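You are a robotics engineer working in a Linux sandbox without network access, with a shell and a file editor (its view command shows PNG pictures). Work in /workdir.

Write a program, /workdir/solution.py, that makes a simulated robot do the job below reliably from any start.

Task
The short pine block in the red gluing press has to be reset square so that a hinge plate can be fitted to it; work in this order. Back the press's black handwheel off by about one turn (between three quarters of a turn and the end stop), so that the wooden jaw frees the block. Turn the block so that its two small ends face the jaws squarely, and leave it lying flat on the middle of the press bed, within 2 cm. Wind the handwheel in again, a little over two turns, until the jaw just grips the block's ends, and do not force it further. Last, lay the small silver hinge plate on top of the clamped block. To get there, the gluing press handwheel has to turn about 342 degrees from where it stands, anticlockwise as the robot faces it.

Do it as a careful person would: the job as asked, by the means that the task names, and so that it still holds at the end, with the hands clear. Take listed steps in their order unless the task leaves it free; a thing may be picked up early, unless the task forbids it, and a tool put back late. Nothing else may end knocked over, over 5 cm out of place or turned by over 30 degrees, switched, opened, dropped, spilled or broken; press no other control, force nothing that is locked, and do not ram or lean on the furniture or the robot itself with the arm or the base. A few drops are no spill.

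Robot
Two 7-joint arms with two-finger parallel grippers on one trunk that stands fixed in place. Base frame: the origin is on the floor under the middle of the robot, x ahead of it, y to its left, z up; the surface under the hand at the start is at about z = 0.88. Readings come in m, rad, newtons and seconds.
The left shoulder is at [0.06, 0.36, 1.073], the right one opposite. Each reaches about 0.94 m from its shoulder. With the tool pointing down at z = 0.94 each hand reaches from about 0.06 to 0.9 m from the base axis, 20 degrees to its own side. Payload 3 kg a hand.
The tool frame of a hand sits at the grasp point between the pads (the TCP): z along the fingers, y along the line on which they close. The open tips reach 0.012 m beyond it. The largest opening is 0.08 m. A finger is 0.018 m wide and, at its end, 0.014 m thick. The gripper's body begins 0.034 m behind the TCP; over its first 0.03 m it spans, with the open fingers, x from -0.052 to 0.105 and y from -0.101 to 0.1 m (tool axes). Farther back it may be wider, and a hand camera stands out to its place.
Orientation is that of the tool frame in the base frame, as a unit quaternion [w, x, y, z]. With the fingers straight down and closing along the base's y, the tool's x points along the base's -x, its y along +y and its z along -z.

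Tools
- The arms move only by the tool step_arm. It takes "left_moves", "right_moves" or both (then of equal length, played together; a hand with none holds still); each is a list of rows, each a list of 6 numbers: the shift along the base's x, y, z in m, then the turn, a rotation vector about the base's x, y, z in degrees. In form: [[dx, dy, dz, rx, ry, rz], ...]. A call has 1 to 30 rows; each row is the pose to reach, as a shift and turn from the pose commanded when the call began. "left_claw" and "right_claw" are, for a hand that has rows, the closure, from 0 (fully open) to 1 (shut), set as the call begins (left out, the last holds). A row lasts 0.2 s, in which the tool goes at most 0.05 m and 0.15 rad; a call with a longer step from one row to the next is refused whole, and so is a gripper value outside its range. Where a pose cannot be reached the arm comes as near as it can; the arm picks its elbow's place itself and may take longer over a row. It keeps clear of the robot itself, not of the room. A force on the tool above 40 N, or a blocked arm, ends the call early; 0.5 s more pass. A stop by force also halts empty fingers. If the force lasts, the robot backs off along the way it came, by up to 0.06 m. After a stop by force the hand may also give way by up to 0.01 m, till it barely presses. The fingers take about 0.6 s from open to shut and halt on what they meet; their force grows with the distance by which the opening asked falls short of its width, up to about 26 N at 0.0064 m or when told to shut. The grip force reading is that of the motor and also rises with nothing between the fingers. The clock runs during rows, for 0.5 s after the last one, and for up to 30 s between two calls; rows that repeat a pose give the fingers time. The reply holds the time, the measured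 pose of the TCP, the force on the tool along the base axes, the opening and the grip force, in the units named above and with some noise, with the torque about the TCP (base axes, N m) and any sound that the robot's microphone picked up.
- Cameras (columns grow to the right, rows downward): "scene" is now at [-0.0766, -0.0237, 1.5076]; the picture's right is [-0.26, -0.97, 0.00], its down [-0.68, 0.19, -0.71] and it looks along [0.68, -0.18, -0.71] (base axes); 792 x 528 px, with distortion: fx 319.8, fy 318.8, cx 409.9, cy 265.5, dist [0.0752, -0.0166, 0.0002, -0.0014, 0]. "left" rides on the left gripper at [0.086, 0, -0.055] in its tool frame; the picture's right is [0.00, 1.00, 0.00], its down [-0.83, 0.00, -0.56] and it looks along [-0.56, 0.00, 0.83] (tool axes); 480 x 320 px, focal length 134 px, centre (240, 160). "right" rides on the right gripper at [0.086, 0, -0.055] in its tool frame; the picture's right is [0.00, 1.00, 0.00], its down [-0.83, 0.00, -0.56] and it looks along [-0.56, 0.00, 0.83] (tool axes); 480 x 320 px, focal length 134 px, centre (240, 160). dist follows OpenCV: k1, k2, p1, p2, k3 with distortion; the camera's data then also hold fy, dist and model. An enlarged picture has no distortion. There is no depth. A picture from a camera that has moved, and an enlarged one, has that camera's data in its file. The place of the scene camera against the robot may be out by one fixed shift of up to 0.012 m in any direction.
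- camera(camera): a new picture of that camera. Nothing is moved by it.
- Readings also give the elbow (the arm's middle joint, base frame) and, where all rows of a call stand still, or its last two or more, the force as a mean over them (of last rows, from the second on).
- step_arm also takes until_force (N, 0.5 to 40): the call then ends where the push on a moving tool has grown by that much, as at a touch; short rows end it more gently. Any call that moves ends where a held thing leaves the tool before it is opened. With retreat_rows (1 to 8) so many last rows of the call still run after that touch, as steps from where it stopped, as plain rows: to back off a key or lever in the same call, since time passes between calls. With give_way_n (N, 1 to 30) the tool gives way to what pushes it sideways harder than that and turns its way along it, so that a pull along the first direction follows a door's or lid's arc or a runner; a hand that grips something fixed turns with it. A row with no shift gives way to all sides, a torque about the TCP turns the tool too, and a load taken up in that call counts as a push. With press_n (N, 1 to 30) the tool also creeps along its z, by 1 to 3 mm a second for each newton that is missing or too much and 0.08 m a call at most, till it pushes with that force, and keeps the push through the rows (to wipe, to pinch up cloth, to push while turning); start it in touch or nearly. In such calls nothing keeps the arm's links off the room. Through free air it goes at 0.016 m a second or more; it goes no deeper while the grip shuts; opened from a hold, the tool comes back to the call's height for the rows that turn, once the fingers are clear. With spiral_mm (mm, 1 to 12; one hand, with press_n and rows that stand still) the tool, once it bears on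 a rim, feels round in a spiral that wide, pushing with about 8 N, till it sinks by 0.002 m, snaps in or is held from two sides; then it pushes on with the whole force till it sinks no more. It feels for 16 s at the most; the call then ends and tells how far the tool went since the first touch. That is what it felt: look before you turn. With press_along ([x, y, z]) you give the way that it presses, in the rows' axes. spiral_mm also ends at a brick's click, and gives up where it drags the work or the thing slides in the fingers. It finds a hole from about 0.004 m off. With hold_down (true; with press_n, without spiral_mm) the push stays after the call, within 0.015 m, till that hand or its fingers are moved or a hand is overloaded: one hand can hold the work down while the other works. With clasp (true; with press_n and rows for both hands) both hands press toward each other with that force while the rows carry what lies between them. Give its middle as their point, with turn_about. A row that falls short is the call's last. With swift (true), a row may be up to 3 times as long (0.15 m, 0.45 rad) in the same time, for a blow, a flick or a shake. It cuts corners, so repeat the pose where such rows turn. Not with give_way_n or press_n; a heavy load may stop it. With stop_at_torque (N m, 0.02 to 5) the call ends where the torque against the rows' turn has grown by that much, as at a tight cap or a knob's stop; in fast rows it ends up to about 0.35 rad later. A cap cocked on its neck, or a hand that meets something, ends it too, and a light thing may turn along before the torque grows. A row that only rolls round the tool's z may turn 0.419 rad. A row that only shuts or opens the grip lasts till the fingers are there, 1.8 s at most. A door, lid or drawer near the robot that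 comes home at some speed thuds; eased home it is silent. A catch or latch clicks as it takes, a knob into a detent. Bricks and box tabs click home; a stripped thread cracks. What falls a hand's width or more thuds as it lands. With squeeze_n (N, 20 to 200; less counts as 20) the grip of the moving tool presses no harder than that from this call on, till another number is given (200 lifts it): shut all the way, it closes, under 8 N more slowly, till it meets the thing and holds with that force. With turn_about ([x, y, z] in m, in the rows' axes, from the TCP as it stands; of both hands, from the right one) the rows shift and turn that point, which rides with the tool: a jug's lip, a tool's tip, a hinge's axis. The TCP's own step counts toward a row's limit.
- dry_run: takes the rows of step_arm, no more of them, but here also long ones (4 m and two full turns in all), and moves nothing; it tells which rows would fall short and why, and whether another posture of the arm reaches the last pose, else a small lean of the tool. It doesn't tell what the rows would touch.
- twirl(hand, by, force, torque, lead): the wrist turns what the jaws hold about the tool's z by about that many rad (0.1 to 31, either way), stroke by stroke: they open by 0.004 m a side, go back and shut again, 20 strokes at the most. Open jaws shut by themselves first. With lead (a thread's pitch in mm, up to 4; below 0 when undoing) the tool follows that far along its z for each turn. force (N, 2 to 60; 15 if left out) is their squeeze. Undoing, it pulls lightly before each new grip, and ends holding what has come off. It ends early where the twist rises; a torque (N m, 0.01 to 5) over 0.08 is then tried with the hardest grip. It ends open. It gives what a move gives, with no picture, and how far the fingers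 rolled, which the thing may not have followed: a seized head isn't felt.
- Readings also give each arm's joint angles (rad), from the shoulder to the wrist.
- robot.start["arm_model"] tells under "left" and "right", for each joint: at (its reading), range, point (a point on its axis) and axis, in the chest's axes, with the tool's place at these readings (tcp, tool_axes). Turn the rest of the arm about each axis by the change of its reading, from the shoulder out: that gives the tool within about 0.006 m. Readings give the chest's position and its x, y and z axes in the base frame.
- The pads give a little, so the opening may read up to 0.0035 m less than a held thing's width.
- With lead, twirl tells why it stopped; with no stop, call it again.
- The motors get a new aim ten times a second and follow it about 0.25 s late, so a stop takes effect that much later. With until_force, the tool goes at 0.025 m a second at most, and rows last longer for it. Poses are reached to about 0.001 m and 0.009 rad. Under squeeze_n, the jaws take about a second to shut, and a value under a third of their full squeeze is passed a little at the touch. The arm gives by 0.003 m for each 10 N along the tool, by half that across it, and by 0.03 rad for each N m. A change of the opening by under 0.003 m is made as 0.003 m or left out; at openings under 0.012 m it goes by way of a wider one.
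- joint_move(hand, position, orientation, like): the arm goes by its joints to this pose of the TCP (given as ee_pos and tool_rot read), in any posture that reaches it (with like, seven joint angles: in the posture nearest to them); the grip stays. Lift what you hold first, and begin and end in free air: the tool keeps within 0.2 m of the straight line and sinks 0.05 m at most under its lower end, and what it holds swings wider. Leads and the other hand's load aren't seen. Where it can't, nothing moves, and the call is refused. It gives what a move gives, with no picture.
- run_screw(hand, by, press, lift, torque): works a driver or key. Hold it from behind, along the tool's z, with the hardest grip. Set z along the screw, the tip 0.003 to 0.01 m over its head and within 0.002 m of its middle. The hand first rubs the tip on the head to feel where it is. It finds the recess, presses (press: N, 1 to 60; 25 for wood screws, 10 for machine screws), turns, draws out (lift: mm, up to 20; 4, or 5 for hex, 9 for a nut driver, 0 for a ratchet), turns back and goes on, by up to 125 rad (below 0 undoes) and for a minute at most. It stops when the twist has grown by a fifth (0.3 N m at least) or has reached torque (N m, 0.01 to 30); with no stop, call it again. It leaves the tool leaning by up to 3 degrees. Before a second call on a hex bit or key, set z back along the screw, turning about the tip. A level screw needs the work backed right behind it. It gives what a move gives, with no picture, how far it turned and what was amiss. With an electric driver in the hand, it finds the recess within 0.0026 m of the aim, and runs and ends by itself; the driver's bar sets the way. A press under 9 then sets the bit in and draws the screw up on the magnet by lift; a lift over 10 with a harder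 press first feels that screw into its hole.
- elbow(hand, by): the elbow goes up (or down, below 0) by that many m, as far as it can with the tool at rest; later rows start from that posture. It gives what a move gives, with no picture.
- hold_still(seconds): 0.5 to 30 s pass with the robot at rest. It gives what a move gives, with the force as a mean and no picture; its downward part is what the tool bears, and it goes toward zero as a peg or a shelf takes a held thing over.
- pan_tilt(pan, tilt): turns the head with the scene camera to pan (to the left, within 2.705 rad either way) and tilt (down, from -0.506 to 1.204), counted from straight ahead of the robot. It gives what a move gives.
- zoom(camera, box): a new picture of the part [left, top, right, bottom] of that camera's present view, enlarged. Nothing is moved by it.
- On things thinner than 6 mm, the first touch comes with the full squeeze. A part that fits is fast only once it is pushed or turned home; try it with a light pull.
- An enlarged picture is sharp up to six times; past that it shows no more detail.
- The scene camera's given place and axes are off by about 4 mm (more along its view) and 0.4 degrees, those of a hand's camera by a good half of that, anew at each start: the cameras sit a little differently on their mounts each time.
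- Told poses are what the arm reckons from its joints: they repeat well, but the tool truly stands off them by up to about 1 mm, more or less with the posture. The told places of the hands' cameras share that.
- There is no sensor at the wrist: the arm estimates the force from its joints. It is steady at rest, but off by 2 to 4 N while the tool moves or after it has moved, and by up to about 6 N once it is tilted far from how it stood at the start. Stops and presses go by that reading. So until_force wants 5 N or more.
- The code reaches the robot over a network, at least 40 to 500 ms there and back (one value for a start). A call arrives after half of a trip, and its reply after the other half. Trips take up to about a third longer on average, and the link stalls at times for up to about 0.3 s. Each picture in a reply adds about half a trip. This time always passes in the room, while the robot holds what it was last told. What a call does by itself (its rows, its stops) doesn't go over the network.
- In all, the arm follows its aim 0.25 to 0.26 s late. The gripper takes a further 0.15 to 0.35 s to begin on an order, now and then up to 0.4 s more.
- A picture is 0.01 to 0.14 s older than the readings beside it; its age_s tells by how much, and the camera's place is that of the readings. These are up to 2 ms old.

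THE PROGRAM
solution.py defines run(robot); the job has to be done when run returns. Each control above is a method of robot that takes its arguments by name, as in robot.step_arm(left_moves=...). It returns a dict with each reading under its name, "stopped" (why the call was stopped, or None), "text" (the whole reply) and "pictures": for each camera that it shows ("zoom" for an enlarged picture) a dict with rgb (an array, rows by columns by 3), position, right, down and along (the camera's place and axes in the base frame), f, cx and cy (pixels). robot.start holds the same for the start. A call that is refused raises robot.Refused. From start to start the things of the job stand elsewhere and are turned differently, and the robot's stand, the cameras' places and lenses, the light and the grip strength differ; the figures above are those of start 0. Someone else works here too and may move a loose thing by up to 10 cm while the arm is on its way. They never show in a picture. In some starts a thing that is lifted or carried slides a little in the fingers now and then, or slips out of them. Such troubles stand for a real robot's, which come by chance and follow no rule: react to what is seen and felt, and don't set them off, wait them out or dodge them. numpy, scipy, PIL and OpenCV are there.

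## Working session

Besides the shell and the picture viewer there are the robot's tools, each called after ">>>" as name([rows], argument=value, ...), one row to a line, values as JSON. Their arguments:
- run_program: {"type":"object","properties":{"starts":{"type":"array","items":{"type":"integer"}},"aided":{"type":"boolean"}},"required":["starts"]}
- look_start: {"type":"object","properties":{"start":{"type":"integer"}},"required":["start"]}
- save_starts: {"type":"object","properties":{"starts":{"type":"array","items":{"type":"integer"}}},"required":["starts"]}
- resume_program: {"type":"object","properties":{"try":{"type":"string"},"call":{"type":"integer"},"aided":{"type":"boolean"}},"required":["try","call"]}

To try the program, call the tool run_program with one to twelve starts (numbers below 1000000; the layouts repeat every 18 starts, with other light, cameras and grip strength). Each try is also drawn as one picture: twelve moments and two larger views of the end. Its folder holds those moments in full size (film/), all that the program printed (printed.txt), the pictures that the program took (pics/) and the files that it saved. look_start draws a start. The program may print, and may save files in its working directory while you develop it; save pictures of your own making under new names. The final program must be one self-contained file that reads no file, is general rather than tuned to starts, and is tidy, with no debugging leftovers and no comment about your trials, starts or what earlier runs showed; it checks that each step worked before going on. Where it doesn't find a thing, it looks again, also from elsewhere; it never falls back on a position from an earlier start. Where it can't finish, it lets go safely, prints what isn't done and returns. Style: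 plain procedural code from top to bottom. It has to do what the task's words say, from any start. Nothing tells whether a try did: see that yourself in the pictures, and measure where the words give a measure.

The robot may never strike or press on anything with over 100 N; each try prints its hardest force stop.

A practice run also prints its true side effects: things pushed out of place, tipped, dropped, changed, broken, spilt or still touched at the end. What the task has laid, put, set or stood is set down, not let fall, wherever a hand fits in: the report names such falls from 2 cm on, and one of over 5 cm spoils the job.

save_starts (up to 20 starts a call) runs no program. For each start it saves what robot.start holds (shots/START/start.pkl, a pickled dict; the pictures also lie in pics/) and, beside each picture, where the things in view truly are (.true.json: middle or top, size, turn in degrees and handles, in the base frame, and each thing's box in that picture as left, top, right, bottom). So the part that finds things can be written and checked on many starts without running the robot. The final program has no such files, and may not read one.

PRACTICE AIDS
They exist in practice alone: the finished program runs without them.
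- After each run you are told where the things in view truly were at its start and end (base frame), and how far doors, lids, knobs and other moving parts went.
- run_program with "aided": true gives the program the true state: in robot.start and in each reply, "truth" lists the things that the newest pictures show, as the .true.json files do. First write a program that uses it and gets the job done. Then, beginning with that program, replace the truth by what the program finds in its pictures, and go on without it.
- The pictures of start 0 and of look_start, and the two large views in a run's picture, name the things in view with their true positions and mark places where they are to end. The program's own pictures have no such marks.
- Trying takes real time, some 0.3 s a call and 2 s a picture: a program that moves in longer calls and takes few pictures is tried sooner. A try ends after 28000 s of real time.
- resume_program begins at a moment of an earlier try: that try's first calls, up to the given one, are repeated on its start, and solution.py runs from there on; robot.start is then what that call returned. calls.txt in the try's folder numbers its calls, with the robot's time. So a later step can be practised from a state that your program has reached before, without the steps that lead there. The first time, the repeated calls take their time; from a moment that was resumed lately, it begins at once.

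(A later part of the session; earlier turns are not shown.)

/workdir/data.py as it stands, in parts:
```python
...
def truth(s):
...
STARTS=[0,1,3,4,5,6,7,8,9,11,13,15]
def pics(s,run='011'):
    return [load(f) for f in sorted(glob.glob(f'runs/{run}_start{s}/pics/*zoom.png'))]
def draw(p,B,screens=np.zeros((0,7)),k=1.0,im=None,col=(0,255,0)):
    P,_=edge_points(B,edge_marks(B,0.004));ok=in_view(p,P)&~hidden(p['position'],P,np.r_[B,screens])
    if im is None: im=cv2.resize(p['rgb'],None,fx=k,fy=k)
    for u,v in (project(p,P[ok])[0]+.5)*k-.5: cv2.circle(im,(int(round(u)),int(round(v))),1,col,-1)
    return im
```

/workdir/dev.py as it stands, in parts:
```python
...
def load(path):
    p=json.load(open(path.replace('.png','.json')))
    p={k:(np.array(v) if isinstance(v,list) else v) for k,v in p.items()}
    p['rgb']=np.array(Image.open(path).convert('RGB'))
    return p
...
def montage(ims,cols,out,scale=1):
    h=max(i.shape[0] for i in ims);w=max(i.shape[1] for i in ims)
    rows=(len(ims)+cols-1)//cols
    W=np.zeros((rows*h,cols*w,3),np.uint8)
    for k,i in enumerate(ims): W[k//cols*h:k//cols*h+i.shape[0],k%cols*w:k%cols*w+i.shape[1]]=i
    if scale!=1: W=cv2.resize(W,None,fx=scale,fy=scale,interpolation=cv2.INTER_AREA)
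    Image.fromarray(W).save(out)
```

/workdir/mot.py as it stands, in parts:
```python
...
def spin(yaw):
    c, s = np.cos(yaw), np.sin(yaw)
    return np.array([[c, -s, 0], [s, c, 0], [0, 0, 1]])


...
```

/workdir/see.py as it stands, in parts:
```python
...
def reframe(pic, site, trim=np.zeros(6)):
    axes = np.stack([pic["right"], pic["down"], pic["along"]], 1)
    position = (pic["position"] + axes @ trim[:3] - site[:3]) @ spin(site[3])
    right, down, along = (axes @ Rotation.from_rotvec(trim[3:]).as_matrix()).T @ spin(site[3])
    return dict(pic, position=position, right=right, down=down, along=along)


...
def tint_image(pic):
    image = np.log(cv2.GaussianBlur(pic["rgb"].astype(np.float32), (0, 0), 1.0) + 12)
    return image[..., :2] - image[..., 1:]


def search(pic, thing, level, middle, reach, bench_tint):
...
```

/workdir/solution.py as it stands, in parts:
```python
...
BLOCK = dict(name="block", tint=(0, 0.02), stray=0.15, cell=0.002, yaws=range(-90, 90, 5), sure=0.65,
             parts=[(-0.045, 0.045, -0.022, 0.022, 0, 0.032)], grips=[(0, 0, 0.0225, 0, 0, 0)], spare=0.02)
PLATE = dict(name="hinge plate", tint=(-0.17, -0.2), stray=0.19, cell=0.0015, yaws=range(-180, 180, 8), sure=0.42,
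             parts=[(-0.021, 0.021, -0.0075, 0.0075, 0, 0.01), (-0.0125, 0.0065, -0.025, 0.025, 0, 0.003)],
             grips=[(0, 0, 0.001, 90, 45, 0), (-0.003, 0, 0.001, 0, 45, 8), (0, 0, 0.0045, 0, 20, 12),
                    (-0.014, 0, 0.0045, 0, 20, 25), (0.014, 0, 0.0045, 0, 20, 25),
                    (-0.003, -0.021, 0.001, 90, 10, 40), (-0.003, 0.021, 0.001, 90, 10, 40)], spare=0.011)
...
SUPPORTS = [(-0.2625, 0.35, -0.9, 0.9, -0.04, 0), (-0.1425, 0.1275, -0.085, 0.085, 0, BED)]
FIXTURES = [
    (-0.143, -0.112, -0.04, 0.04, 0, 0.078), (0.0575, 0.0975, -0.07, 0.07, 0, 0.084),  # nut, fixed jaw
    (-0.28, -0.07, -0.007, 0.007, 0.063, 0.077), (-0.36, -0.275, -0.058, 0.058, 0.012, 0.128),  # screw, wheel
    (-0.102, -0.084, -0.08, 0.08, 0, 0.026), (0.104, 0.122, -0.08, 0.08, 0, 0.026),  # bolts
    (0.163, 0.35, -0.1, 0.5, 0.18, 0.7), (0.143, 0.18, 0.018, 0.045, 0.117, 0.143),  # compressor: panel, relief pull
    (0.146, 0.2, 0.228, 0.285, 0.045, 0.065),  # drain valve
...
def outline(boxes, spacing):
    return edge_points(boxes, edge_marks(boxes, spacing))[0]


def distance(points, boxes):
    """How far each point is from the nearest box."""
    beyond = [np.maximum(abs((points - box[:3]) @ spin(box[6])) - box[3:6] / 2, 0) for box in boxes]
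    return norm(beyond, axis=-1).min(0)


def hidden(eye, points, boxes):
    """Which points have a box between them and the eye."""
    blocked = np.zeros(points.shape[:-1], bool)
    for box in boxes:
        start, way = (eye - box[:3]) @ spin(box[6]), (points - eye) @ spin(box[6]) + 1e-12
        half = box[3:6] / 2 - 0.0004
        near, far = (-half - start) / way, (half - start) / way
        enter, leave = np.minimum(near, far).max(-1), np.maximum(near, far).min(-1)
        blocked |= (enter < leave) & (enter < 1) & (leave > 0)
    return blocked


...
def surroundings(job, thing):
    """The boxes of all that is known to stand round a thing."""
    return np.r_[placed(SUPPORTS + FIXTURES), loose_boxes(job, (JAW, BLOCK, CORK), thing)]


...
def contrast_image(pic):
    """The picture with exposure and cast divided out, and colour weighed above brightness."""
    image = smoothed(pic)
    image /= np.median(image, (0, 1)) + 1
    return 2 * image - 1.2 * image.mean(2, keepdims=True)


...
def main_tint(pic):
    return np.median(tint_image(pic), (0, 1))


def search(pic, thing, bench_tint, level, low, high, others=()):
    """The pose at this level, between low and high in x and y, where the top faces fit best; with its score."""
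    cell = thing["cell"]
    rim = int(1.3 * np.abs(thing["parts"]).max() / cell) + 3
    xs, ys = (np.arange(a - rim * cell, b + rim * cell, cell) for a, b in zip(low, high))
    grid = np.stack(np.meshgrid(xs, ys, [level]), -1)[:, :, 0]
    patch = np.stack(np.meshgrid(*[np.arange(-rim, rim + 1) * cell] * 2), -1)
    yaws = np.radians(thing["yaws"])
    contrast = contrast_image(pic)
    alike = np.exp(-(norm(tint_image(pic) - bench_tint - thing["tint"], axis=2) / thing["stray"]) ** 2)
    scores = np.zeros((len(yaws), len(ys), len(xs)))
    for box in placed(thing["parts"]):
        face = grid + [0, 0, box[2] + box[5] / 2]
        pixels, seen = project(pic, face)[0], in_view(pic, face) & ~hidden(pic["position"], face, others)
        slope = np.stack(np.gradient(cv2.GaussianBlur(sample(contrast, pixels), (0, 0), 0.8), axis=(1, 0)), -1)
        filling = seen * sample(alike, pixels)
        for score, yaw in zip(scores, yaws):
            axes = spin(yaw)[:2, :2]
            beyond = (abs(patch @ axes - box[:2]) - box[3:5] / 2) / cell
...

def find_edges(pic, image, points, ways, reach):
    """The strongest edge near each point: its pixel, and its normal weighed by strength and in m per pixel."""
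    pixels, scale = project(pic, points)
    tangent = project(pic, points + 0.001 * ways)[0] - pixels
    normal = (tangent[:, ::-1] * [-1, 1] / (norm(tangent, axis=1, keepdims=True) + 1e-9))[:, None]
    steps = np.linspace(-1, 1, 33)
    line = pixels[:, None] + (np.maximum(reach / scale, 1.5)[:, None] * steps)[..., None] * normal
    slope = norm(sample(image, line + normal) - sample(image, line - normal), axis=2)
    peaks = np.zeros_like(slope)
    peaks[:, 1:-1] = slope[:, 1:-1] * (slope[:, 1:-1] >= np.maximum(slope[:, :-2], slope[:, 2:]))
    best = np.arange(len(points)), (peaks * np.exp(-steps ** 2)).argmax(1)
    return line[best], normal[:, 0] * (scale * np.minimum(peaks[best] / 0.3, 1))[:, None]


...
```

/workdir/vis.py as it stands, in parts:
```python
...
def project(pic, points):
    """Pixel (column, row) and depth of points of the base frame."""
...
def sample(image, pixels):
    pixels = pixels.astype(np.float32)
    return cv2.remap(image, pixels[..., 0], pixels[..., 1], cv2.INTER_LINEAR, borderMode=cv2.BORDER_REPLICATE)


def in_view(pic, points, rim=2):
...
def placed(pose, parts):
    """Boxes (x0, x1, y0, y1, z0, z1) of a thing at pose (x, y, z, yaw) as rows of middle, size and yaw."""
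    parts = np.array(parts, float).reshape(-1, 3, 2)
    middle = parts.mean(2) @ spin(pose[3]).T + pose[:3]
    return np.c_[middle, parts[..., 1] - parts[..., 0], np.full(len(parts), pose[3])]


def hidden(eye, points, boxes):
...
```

View /workdir/v/a.png

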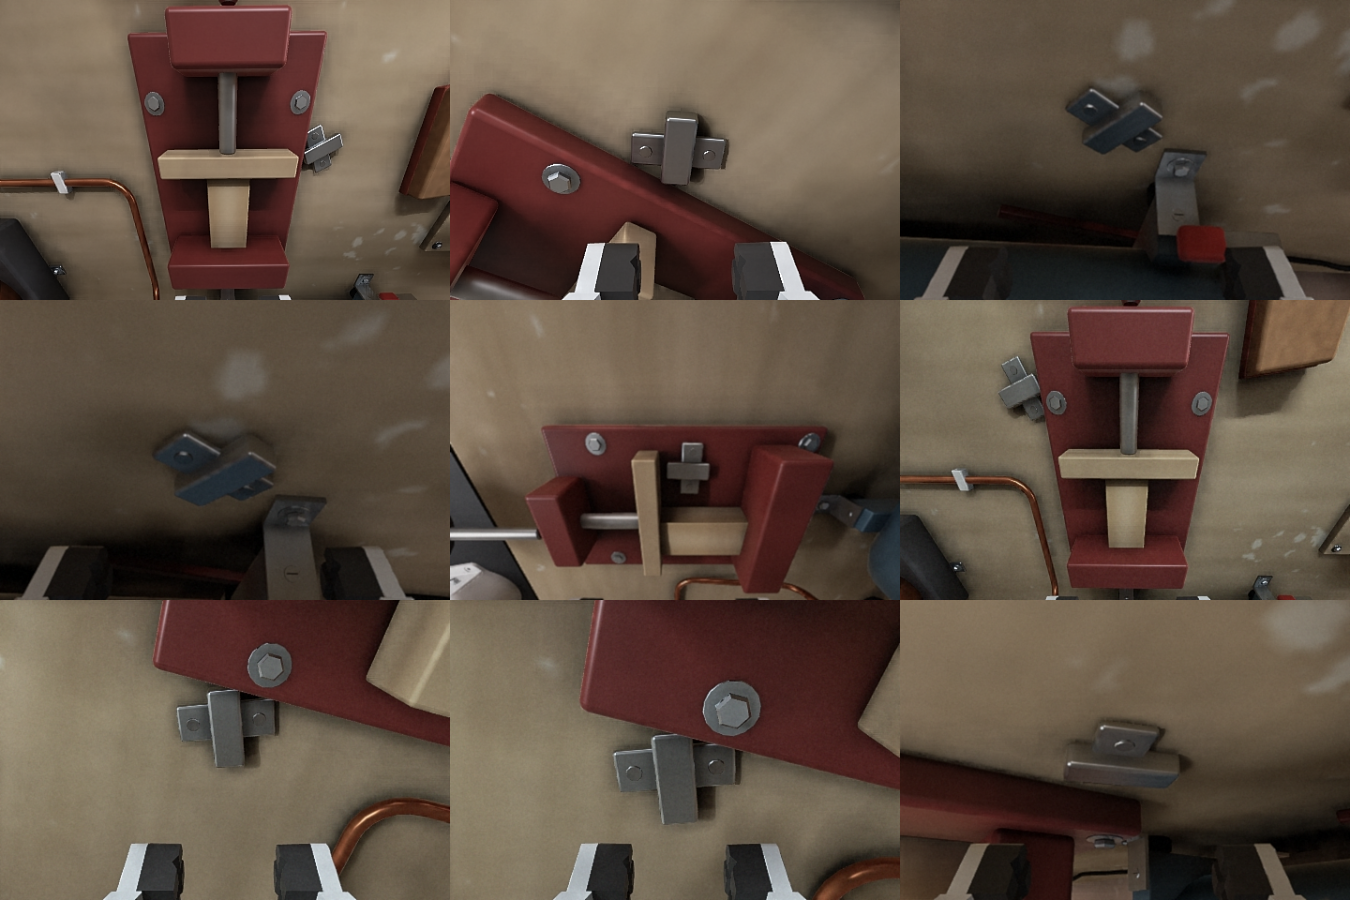

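```bash
cd /workdir && cat > ds.py <<'E'
# labelled plate pictures: (name, pic in press frame, bench tint, true plate pose, cork pose, jaw x, block pose)
from data import *
import re,pickle
D=[]
for s in STARTS:
    site,P=truth(s);ps=pics(s);t=main_tint(ps[4])
    for k in range(1,8): D.append((f'011_{s}_{k}',reframe(ps[k],site,np.zeros(6)),t,P['plate'],P['cork'],.012,P['block']))
def runinfo(run,s):
    d=f'runs/{run}_start{s}'
    txt=open(d+'/notes.txt').read() if glob.glob(d+'/notes.txt') else open(d+'/printed.txt').read()
    m=re.search(r'site \[(.*?)\] \[(.*?)\]',txt,re.S)
    return np.array(m.group(1).split(),float),np.array(m.group(2).split(),float),[l for l in open(d+'/log.txt')]
for run,ss in (('014',(0,13)),('015',(6,7,15,16))):
    for s in ss:
        site,trim,log=runinfo(run,s);ps=pics(s,run);P=truth(s)[1];t=main_tint(ps[2])
        plate=P['plate'];k=-1
        for l in log:
            if 'carry<lay_plate' in l:
                plate={('014',0):np.array([.0115,.001,.052,np.pi]),('014',13):np.array([.0575,.2,0,-2.27]),('015',7):np.array([-.0035,.047,.02,3.1]),('015',15):np.array([.0095,.001,.052,.785]),('015',6):None}[run,s]
            if l.split()[1]=='zoom':
                k+=1
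                if 'lay_plate' in l and plate is not None and not(s==16 and k>22): D.append((f'{run}_{s}_{k}'+('c' if 'pick_up' in l else ''),reframe(ps[k],site,trim),t,plate,P['cork'],.025,np.array([.0125,0,.02,0])))
pickle.dump(D,open('ds.pkl','wb'));print(len(D))
E
python ds.py; cat > t10.py <<'E'
from data import *
import pickle
D=pickle.load(open('ds.pkl','rb'))
for name,pic,t,pl,ck,jaw,bl in D:
    B=placed(PLATE['parts'],pl)
    g=np.stack(np.meshgrid(np.linspace(-.3,.3,9),np.linspace(-.3,.3,9),[.5]),-1).reshape(-1,3)
    out=[]
    for b in B:
        P=b[:3]+(g*b[3:6])@spin(b[6]).T
        if not in_view(pic,P).all() or hidden(pic['position'],P,placed(FIXTURES)).mean()>.3: break
        out+=list(np.median(sample(tint_image(pic),project(pic,P[None])[0])[0],0)-t)
    else:
        if name.endswith(('c','_4','_7')) or not name.startswith('011'): print(name,np.round(out,2),t.round(2),(main_tint(pic)-t).round(2))
E
python t10.py
```

```text
102
011_0_4 [-0.08 -0.13 -0.08 -0.14] [0.12 0.18] [0. 0.]
011_0_7 [-0.07 -0.13 -0.08 -0.13] [0.12 0.18] [0. 0.]
011_1_4 [-0.11 -0.17 -0.11 -0.17] [0.12 0.18] [0. 0.]
011_1_7 [-0.21 -0.24 -0.16 -0.21] [0.12 0.18] [-0.  0.]
011_3_4 [-0.13 -0.19 -0.14 -0.2 ] [0.13 0.17] [0. 0.]
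011_3_7 [-0.23 -0.27 -0.22 -0.26] [0.13 0.17] [0. 0.]
011_4_4 [-0.09 -0.14 -0.09 -0.15] [0.13 0.18] [0. 0.]
011_4_7 [-0.1  -0.15 -0.1  -0.15] [0.13 0.18] [0. 0.]
011_5_4 [-0.12 -0.18 -0.12 -0.18] [0.12 0.19] [0. 0.]
011_5_7 [-0.18 -0.25 -0.16 -0.22] [0.12 0.19] [0. 0.]
011_6_7 [-0.1  -0.15 -0.1  -0.15] [0.08 0.17] [0.01 0.  ]
011_7_4 [-0.18 -0.23 -0.18 -0.22] [0.14 0.18] [0. 0.]
011_7_7 [-0.26 -0.28 -0.25 -0.26] [0.14 0.18] [-0. -0.]
011_8_4 [-0.13 -0.18 -0.13 -0.19] [0.13 0.14] [0. 0.]
011_8_7 [-0.13 -0.18 -0.13 -0.18] [0.13 0.14] [-0.01 -0.01]
011_9_4 [-0.12 -0.19 -0.12 -0.19] [0.12 0.19] [0. 0.]
011_9_7 [-0.08 -0.14 -0.08 -0.14] [0.12 0.19] [-0.01  0.  ]
011_11_4 [-0.14 -0.2  -0.14 -0.2 ] [0.08 0.17] [0. 0.]
011_11_7 [-0.17 -0.25 -0.16 -0.22] [0.08 0.17] [0.01 0.01]
011_13_4 [-0.19 -0.23 -0.18 -0.22] [0.12 0.23] [0. 0.]
011_13_7 [-0.27 -0.28 -0.21 -0.25] [0.12 0.23] [0.   0.01]
011_15_4 [-0.07 -0.16 -0.09 -0.17] [0.14 0.2 ] [0. 0.]
011_15_7 [-0.22 -0.24 -0.21 -0.23] [0.14 0.2 ] [0.01 0.  ]
014_0_18 [-0.07 -0.14 -0.08 -0.14] [0.12 0.18] [0. 0.]
014_0_19c [-0.08 -0.13 -0.08 -0.14] [0.12 0.18] [-0.  0.]
014_0_20 [-0.06 -0.11 -0.06 -0.12] [0.12 0.18] [ 0. -0.]
014_13_16 [-0.21 -0.23 -0.18 -0.22] [0.12 0.23] [ 0. -0.]
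014_13_17c [-0.26 -0.27 -0.23 -0.26] [0.12 0.23] [0.   0.01]
015_6_20 [-0.1  -0.14 -0.08 -0.13] [0.08 0.17] [0.02 0.  ]
015_6_21 [-0.09 -0.14 -0.09 -0.13] [0.08 0.17] [0.02 0.01]
015_7_17 [-0.19 -0.23 -0.18 -0.22] [0.14 0.18] [-0. -0.]
015_7_20 [-0.06 -0.11 -0.06 -0.11] [0.14 0.18] [ 0. -0.]
015_15_17 [-0.08 -0.17 -0.08 -0.16] [0.14 0.2 ] [0. 0.]
015_15_22 [-0.06 -0.1  -0.06 -0.11] [0.14 0.2 ] [0.01 0.  ]
015_16_17 [-0.08 -0.14 -0.08 -0.14] [0.11 0.16] [0. 0.]
015_16_19 [-0.09 -0.15 -0.1  -0.15] [0.11 0.16] [0.01 0.  ]
015_16_21 [-0.1  -0.14 -0.1  -0.15] [0.11 0.16] [0.01 0.  ]
```

```bash
cd /workdir && python - <<'E'
s=open('ds.py').read()
s=s.replace("plate=P['plate'];k=-1","plate=P['plate'];k=-1;on=False").replace("        for l in log:\n","        for l in log:\n            on|='lay_plate' in l\n").replace("if 'lay_plate' in l and plate","if on and plate")
open('ds.py','w').write(s)
s=open('solution.py').read()
s=s.replace('''    alike = np.exp(-(norm(tint_image(pic) - bench_tint - thing["tint"], axis=2) / thing["stray"]) ** 2)
''','''    strays = [norm(tint_image(pic) - bench_tint - tint, axis=2) for tint in thing["tints"]]
    alike = np.exp(-(np.min(strays, 0) / thing["stray"]) ** 2)
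''')
import re
s=re.sub(r'tint=(\([^)]*\))',r'tints=[\1]',s)
s=s.replace("/ 0.08)\n            rimmed","/ thing.get('sharp',0.08))\n            rimmed")
open('solution.py','w').write(s)
E
python ds.py; cat > t10.py <<'E'
from data import *
import pickle,sys
from multiprocessing import Pool
cv2.setNumThreads(1)
D=pickle.load(open('ds.pkl','rb'))
def ev(a):
    (name,pic,t,pl,ck,jaw,bl),var=a
    T=dict(PLATE,**var)
    job=dict(poses={'jaw':np.array([jaw,0,0,0]),'block':bl,'cork block':ck},tint=t)
    sur=surroundings(job,PLATE)
    P=outline(placed(PLATE['parts'],pl),.004)+[0,0,.001]
    vis=in_view(pic,P).all() and hidden(pic['position'],P,sur).mean()<.25
    true=search(pic,T,t,pl[2],pl[:2]-.012,pl[:2]+.012,sur)[0] if vis else np.nan
    c=pic['position']-pic['along']*pic['position'][2]/pic['along'][2]
    r=.04 if name.endswith(('c','_7')) and name.startswith('011') or name.endswith('c') else .2
    if r<.1:c=pl
    best=(0,None)
    ex=np.r_[sur,[[pl[0],pl[1],0,.07,.07,.3,0]]]
    for sp in np.r_[placed(SUPPORTS),placed(BLOCK['parts'],bl)]:
        half=abs(spin(sp[6]))@sp[3:6]/2
        lo=np.maximum(c[:2]-r,(sp[:3]-half)[:2]);hi=np.minimum(c[:2]+r,(sp[:3]+half)[:2])
        if (hi>lo+.01).all():
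            f=search(pic,T,t,sp[2]+half[2],lo,hi,np.r_[sur,[[pl[0],pl[1],pl[2]+.005,.06,.06,.014,0]]])
            if f[0]>best[0]:best=f
    return name,true,best[0],best[1]
if __name__=='__main__':
  T3=[(-.09,-.14),(-.17,-.22),(-.25,-.27)]
  for var in eval(sys.argv[1]):
    with Pool(8) as p: R=p.map(ev,[(d,var) for d in D])
    tr=sorted((round(r[1],2),r[0]) for r in R if r[1]==r[1]);fa=sorted(((round(r[2],2),r[0],r[3].round(2).tolist()) for r in R if r[3] is not None),reverse=True)
    print(var,len(tr),'median',tr[len(tr)//2][0]);print('  true',[(float(a),b) for a,b in tr[:7]]);print('  false',[(float(a),b,c) for a,b,c in fa[:5]],flush=True)
E
nproc; time python t10.py "[{},dict(tints=T3,stray=.11)]"
```

```text
113
2
Still running in the background as job /tmp/bash_jobs.1000/c71b9c672c78 (pid 3215).
```

```bash
cat /tmp/bash_jobs.1000/c71b9c672c78/stdout; ps aux --sort=-%cpu | head -5 | cut -c1-150; free -m
```

```text
113
2
{} 84 median 0.61
  true [(0.26, '011_11_1'), (0.36, '011_13_5'), (0.41, '015_16_18c'), (0.41, '015_16_20c'), (0.41, '015_16_22c'), (0.42, '011_5_5'), (0.43, '011_0_5')]
  false [(0.4, '011_15_1', [0.04, 0.08, 0.05, -0.77]), (0.38, '014_13_16', [-0.08, -0.01, 0.02, -2.86]), (0.34, '015_6_20', [-0.09, -0.08, 0.02, 1.61]), (0.34, '014_13_18', [-0.08, -0.01, 0.02, 2.86]), (0.34, '011_6_3', [-0.09, -0.08, 0.02, 1.33])]
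USER       PID %CPU %MEM    VSZ   RSS TTY      STAT START   TIME COMMAND
               total        used        free      shared  buff/cache   available
Mem:            3984         964        2922          13         317        3019
Swap:              0           0           0
```

```bash
cd /workdir && kill -- -$(cat /tmp/bash_jobs.1000/c71b9c672c78/pid); sleep 1; cat /tmp/bash_jobs.1000/c71b9c672c78/stdout | tail -3; cat > t11.py <<'E'
from t10 import *
import cProfile,pstats
cProfile.run("print(ev((D[3],{})))",'v/prof');pstats.Stats('v/prof').sort_stats('tottime').print_stats(8)
E
python t11.py | cut -c1-150 | tail -16
```

```text
{} 84 median 0.61
  true [(0.26, '011_11_1'), (0.36, '011_13_5'), (0.41, '015_16_18c'), (0.41, '015_16_20c'), (0.41, '015_16_22c'), (0.42, '011_5_5'), (0.43, '011_0_5')]
  false [(0.4, '011_15_1', [0.04, 0.08, 0.05, -0.77]), (0.38, '014_13_16', [-0.08, -0.01, 0.02, -2.86]), (0.34, '015_6_20', [-0.09, -0.08, 0.02, 1.61]), (0.34, '014_13_18', [-0.08, -0.01, 0.02, 2.86]), (0.34, '011_6_3', [-0.09, -0.08, 0.02, 1.33])]
         26672 function calls (26668 primitive calls) in 8.730 seconds

   Ordered by: internal time
   List reduced from 183 to 8 due to restriction <8>

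   ncalls  tottime  percall  cumtime  percall filename:lineno(function)
     1080    4.407    0.004    4.407    0.004 {filter2D}
     1961    2.338    0.001    2.338    0.001 {method 'reduce' of 'numpy.ufunc' objects}
        4    0.440    0.110    8.724    2.181 /workdir/solution.py:300(search)
        9    0.341    0.038    1.128    0.125 /workdir/solution.py:127(hidden)
        4    0.104    0.026    0.374    0.093 /workdir/solution.py:121(distance)
     1120    0.071    0.000    0.071    0.000 {built-in method numpy.asarray}
```

```bash
cd /workdir && python - <<'E'
s=open('solution.py').read()
a=s.index('def search(');b=s.index('def find_edges(')
s=s[:a]+'''def plan_view(pic, thing, bench_tint, grid, others):
    """For each point of a level grid: how much the picture there has the thing's tint, and its colour slopes."""
    pixels, seen = project(pic, grid)[0], in_view(pic, grid) & ~hidden(pic["position"], grid, others)
    strays = norm(sample(tint_image(pic), pixels)[:, :, None] - bench_tint - thing["tints"], axis=3).min(2)
    slopes = np.gradient(cv2.GaussianBlur(sample(contrast_image(pic), pixels), (0, 0), 0.8), axis=(1, 0))
    return np.float32(seen * np.exp(-(strays / thing["stray"]) ** 2)), [seen[..., None] * slope for slope in slopes]


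def search(pic, thing, bench_tint, level, low, high, others=()):
    """The pose at this level, between low and high in x and y, where the top faces fit best; with its score."""
    cell, size = thing["cell"], np.abs(thing["parts"]).max()
    xs, ys = (np.arange(a - 1.3 * size, b + 1.3 * size, cell) for a, b in zip(low, high))
    grid = np.stack(np.meshgrid(xs, ys, [level]), -1)[:, :, 0]
    boxes, yaws = placed(thing["parts"]), np.radians(thing["yaws"])
    views = [plan_view(pic, thing, bench_tint, grid + [0, 0, box[2] + box[5] / 2], others) for box in boxes]

    allowed = ((grid[..., :2] >= low) & (grid[..., :2] <= high)).all(-1)
    promise = cv2.GaussianBlur(views[0][0], (0, 0), 0.4 * size / cell)[allowed]
    spots = grid[allowed][np.argsort(-promise)[:3000]]
    scores = np.zeros((len(yaws), len(spots)))
    steps = np.linspace(-0.42, 0.42, 8)
    inside, sides = list(itertools.product(steps, steps)), np.array(list(itertools.product((-0.5, 0.5), steps)))
    for (box, (alike, slopes)), (score, yaw) in itertools.product(zip(boxes, views), zip(scores, yaws)):
        axes = spin(yaw)[:2, :2].T

        def at(image, marks):
            return sample(image, (spots[:, None, :2] - grid[0, 0, :2] + (box[:2] + marks * box[3:5]) @ axes) / cell)

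        edges = [np.tanh(norm(at(np.float32(x * slopes[0] + y * slopes[1]), marks), axis=2) / thing.get('sharp',0.08)).mean(1)
                 for (x, y), marks in zip(axes, (sides, sides[:, ::-1]))]
        score += np.average(edges, 0, box[[4, 3]]) * at(alike, inside).mean(1) ** thing.get('p',1) / len(boxes)
    if len(others):
        scores *= distance(spots + [0, 0, 0.007], others) > 0.004
    turn, spot = np.unravel_index(scores.argmax(), scores.shape)
    return scores[turn, spot], np.r_[spots[spot], yaws[turn]]


'''+s[b:]
open('solution.py','w').write(s)
E
python t11.py | cut -c1-150 | tail -18
```

```text
Fri Dec 25 01:56:05 2026    v/prof

         44480 function calls (44476 primitive calls) in 3.819 seconds

   Ordered by: internal time
   List reduced from 185 to 8 due to restriction <8>

   ncalls  tottime  percall  cumtime  percall filename:lineno(function)
     3425    1.219    0.000    1.219    0.000 {method 'reduce' of 'numpy.ufunc' objects}
     1080    1.123    0.001    1.778    0.002 /workdir/solution.py:325(at)
     1096    0.578    0.001    0.578    0.001 {remap}
        4    0.300    0.075    3.813    0.953 /workdir/solution.py:308(search)
        9    0.243    0.027    0.890    0.099 /workdir/solution.py:127(hidden)
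     1123    0.083    0.000    0.083    0.000 {method 'astype' of 'numpy.ndarray' objects}
       28    0.021    0.001    0.021    0.001 {GaussianBlur}
```

```bash
cd /workdir && python - <<'E'
s=open('solution.py').read()
s=s.replace('''        start, way = (eye - box[:3]) @ spin(box[6]), (points - eye) @ spin(box[6]) + 1e-12
        half = box[3:6] / 2 - 0.0004
        near, far = (-half - start) / way, (half - start) / way
        enter, leave = np.minimum(near, far).max(-1), np.maximum(near, far).min(-1)
''','''        starts, ways = (eye - box[:3]) @ spin(box[6]), np.moveaxis((points - eye) @ spin(box[6]) + 1e-12, -1, 0)
        enter = np.max([-start / way - half / abs(way) for start, way, half in zip(starts, ways, box[3:6] / 2 - 0.0004)], 0)
        leave = np.min([-start / way + half / abs(way) for start, way, half in zip(starts, ways, box[3:6] / 2 - 0.0004)], 0)
''') if 0 else s
s=s.replace('''            return sample(image, (spots[:, None, :2] - grid[0, 0, :2] + (box[:2] + marks * box[3:5]) @ axes) / cell)
''','''            return sample(image, cells + np.float32((box[:2] + marks * box[3:5]) @ axes / cell))
''').replace('''    scores = np.zeros((len(yaws), len(spots)))
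''','''    cells, scores = np.float32((spots - grid[0, 0])[:, None, :2] / cell), np.zeros((len(yaws), len(spots)))
''').replace("[:3000]","[:2000]")
open('solution.py','w').write(s)
E
cat > t10.py <<'E'
from data import *
import pickle,sys,os
from multiprocessing import Pool
cv2.setNumThreads(1)
D=pickle.load(open('ds.pkl','rb'))
T3=[(-.09,-.14),(-.17,-.22),(-.25,-.27)]
def sur_of(d):
    name,pic,t,pl,ck,jaw,bl=d
    return surroundings(dict(poses={'jaw':np.array([jaw,0,0,0]),'block':bl,'cork block':ck}),PLATE)
def cands(d):
    name,pic,t,pl,ck,jaw,bl=d;sur=sur_of(d)
    T=dict(PLATE,tints=T3,stray=.13,yaws=range(-180,180,15))
    c=pic['position']-pic['along']*pic['position'][2]/pic['along'][2]
    r=.04 if name.endswith('_7') and name.startswith('011') or name.endswith('c') else .2
    if r<.1:c=pl
    out=[]
    for sp in np.r_[placed(SUPPORTS),placed(BLOCK['parts'],bl)]:
        half=abs(spin(sp[6]))@sp[3:6]/2
        lo=np.maximum(c[:2]-r,(sp[:3]-half)[:2]);hi=np.minimum(c[:2]+r,(sp[:3]+half)[:2])
        if (hi>lo+.01).all():
            f=search(pic,T,t,sp[2]+half[2],lo,hi,np.r_[sur,[[pl[0],pl[1],pl[2]+.005,.06,.06,.014,0]]])
            if f[0]>.2: out.append(f[1])
    return out
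def ev(a):
    d,cs,var=a;name,pic,t,pl,ck,jaw,bl=d;sur=sur_of(d)
    T=dict(PLATE,**var)
    P=outline(placed(PLATE['parts'],pl),.004)+[0,0,.001]
    vis=in_view(pic,P).all() and hidden(pic['position'],P,sur).mean()<.25
    y=int(np.degrees(pl[3]))
    true=search(pic,dict(T,yaws=range(y-12,y+13,8)),t,pl[2],pl[:2]-.01,pl[:2]+.01,sur)[0] if vis else np.nan
    f=[search(pic,T,t,c[2],c[:2]-.004,c[:2]+.004,sur) for c in cs]
    return (name,true)+max(f+[(0,None)],key=lambda x:x[0])
if __name__=='__main__':
  with Pool(2) as p:
    if not os.path.exists('cands.pkl'): pickle.dump(p.map(cands,D),open('cands.pkl','wb'))
    C=pickle.load(open('cands.pkl','rb'))
    for var in eval(sys.argv[1]):
        R=p.map(ev,[(d,c,var) for d,c in zip(D,C)])
        tr=sorted((round(r[1],2),r[0]) for r in R if r[1]==r[1]);fa=sorted(((round(r[2],2),r[0],r[3].round(2).tolist()) for r in R if r[3] is not None),reverse=True)
        print(var,len(tr),'median',tr[len(tr)//2][0]);print('  true',[(float(a),b) for a,b in tr[:7]]);print('  false',[(float(a),b,c) for a,b,c in fa[:5]],flush=True)
E
time python t10.py "[{},dict(tints=T3,stray=.11),dict(tints=T3,stray=.11,p=2),dict(tints=T3,stray=.14,p=2)]"
```

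```text
{} 84 median 0.62
  true [(0.27, '011_11_1'), (0.38, '011_13_5'), (0.41, '015_16_20c'), (0.42, '015_16_18c'), (0.42, '015_16_22c'), (0.43, '011_5_5'), (0.44, '011_0_5')]
  false [(0.45, '011_15_1', [0.05, 0.09, 0.05, -2.3]), (0.39, '014_13_16', [-0.08, -0.01, 0.02, -2.72]), (0.39, '011_6_1', [-0.1, -0.09, 0.02, 1.61]), (0.38, '015_6_20', [-0.09, -0.09, 0.02, 1.61]), (0.38, '011_6_3', [-0.08, -0.09, 0.02, 1.47])]
{'tints': [(-0.09, -0.14), (-0.17, -0.22), (-0.25, -0.27)], 'stray': 0.11} 84 median 0.72
  true [(0.37, '011_11_1'), (0.44, '011_13_5'), (0.48, '011_7_5'), (0.52, '015_15_21c'), (0.56, '011_11_6'), (0.57, '011_5_5'), (0.58, '011_3_6')]
  false [(0.5, '015_6_20', [-0.09, -0.09, 0.02, 1.61]), (0.48, '011_6_1', [-0.1, -0.09, 0.02, 1.61]), (0.45, '015_6_21', [-0.1, -0.09, 0.02, 1.61]), (0.45, '014_0_18', [-0.08, -0.01, 0.02, -2.86]), (0.44, '015_7_17', [-0.08, -0.01, 0.02, 2.86])]
{'tints': [(-0.09, -0.14), (-0.17, -0.22), (-0.25, -0.27)], 'stray': 0.11, 'p': 2} 84 median 0.64
  true [(0.22, '011_11_1'), (0.31, '011_13_5'), (0.39, '015_15_21c'), (0.42, '011_7_5'), (0.45, '015_16_20c'), (0.45, '015_16_22c'), (0.46, '015_16_18c')]
  false [(0.39, '015_16_17', [-0.08, -0.02, 0.02, -3.14]), (0.38, '015_7_17', [-0.08, -0.02, 0.02, -3.14]), (0.36, '015_6_17', [-0.08, -0.02, 0.02, -3.14]), (0.36, '014_0_18', [-0.08, -0.02, 0.02, -3.14]), (0.35, '015_6_20', [-0.09, -0.09, 0.02, 1.61])]
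{'tints': [(-0.09, -0.14), (-0.17, -0.22), (-0.25, -0.27)], 'stray': 0.14, 'p': 2} 84 median 0.7
  true [(0.32, '011_11_1'), (0.4, '011_13_5'), (0.46, '011_7_5'), (0.47, '015_15_21c'), (0.54, '011_11_6'), (0.54, '015_16_20c'), (0.55, '011_5_5')]
  false [(0.41, '015_6_20', [-0.09, -0.09, 0.02, 1.61]), (0.41, '015_16_17', [-0.08, -0.02, 0.02, -3.14]), (0.4, '015_7_17', [-0.08, -0.02, 0.02, -3.14]), (0.4, '014_0_18', [-0.08, -0.02, 0.02, -3.14]), (0.39, '015_6_17', [-0.08, -0.02, 0.02, -3.14])]
real	2m7.084s
user	3m57.438s
sys	0m1.131s
```

```bash
cd /workdir && cat > t9.py <<'E'
from t10 import *
ims=[]
for n in ('015_16_17','015_16_19','014_0_20','011_11_1','011_13_5','015_15_21c'):
    d=[x for x in D if x[0]==n][0]
    B=np.r_[placed([(-0.115,-0.05,-0.008,0.008,0.036,0.052)]+FIXTURES[2:3]+FIXTURES[4:6]),placed(PLATE['parts'],d[3])]
    ims.append(draw(d[1],B,k=1.25))
montage(ims,2,'v/a.png')
E
python t9.py
```

```text
(no output)
```

View /workdir/v/a.png

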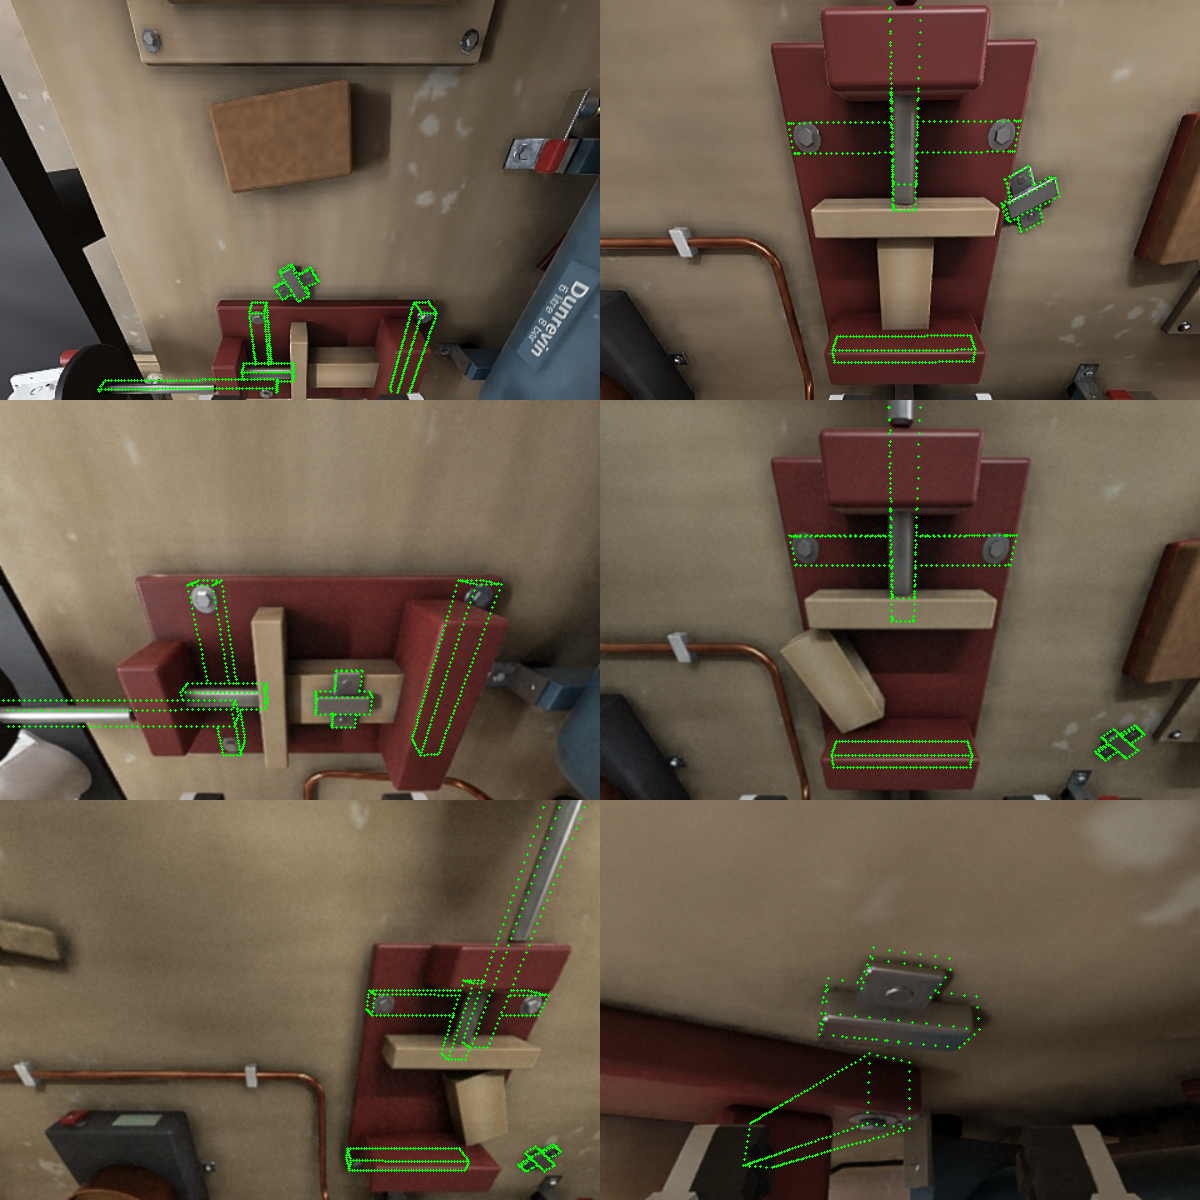

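```bash
cd /workdir && python - <<'E'
s=open('solution.py').read()
s=s.replace('''    (-0.28, -0.07, -0.007, 0.007, 0.063, 0.077), (-0.36, -0.275, -0.058, 0.058, 0.012, 0.128),  # screw, wheel
''','''    (-0.28, -0.14, -0.008, 0.008, 0.062, 0.078), (-0.115, -0.052, -0.009, 0.009, 0.035, 0.053),  # screw, push rod
    (-0.352, -0.275, -0.056, 0.056, 0.014, 0.126),  # handwheel
''')
open('solution.py','w').write(s)
E
sed -i 's/fa\[:5\]/[f for f in fa if not (f[1].split("_")[1]=="6" and f[2][1]<-.07)][:6]/' t10.py
time python t10.py "[dict(tints=T3,stray=.11),dict(tints=T3,stray=.14,p=2),dict(tints=T3,stray=.13,p=1,sharp=.12)]"
```

```text
{'tints': [(-0.09, -0.14), (-0.17, -0.22), (-0.25, -0.27)], 'stray': 0.11} 84 median 0.72
  true [(0.37, '011_11_1'), (0.44, '011_13_5'), (0.48, '011_7_5'), (0.52, '015_15_21c'), (0.56, '011_11_6'), (0.57, '011_5_5'), (0.58, '011_3_6')]
  false [(0.44, '011_15_1', [0.05, 0.09, 0.05, -2.3]), (0.4, '015_16_21', [-0.06, 0.09, 0.02, -0.21]), (0.4, '011_8_7', [-0.26, 0.17, 0.0, -0.63]), (0.39, '015_16_19', [-0.05, 0.09, 0.02, -0.21]), (0.32, '011_4_4', [-0.26, 0.2, 0.0, 0.21]), (0.31, '011_11_7', [0.07, 0.27, 0.0, -1.61])]
{'tints': [(-0.09, -0.14), (-0.17, -0.22), (-0.25, -0.27)], 'stray': 0.14, 'p': 2} 84 median 0.7
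  true [(0.32, '011_11_1'), (0.4, '011_13_5'), (0.46, '011_7_5'), (0.47, '015_15_21c'), (0.54, '011_11_6'), (0.54, '015_16_20c'), (0.55, '011_5_5')]
  false [(0.38, '011_8_7', [-0.26, 0.17, 0.0, -0.63]), (0.36, '011_15_1', [0.05, 0.09, 0.05, -2.3]), (0.3, '011_4_4', [-0.26, 0.2, 0.0, 0.21]), (0.25, '015_16_21', [-0.06, 0.09, 0.02, -0.21]), (0.25, '015_16_19', [-0.06, 0.09, 0.02, -0.21]), (0.23, '011_9_2', [0.18, -0.0, 0.0, -0.63])]
{'tints': [(-0.09, -0.14), (-0.17, -0.22), (-0.25, -0.27)], 'stray': 0.13, 'p': 1, 'sharp': 0.12} 84 median 0.65
  true [(0.33, '011_11_1'), (0.36, '011_7_5'), (0.38, '011_13_5'), (0.44, '011_11_6'), (0.46, '011_5_5'), (0.46, '011_7_1'), (0.46, '015_15_21c')]
  false [(0.39, '011_15_1', [0.05, 0.09, 0.05, -2.3]), (0.36, '015_16_21', [-0.06, 0.09, 0.02, -0.21]), (0.36, '015_16_19', [-0.05, 0.09, 0.02, -0.21]), (0.35, '011_8_7', [-0.26, 0.16, 0.0, -0.63]), (0.31, '011_11_7', [0.07, 0.27, 0.0, -1.61]), (0.29, '011_4_4', [-0.26, 0.2, 0.0, 0.21])]
real	0m17.204s
user	0m32.985s
sys	0m0.257s
```

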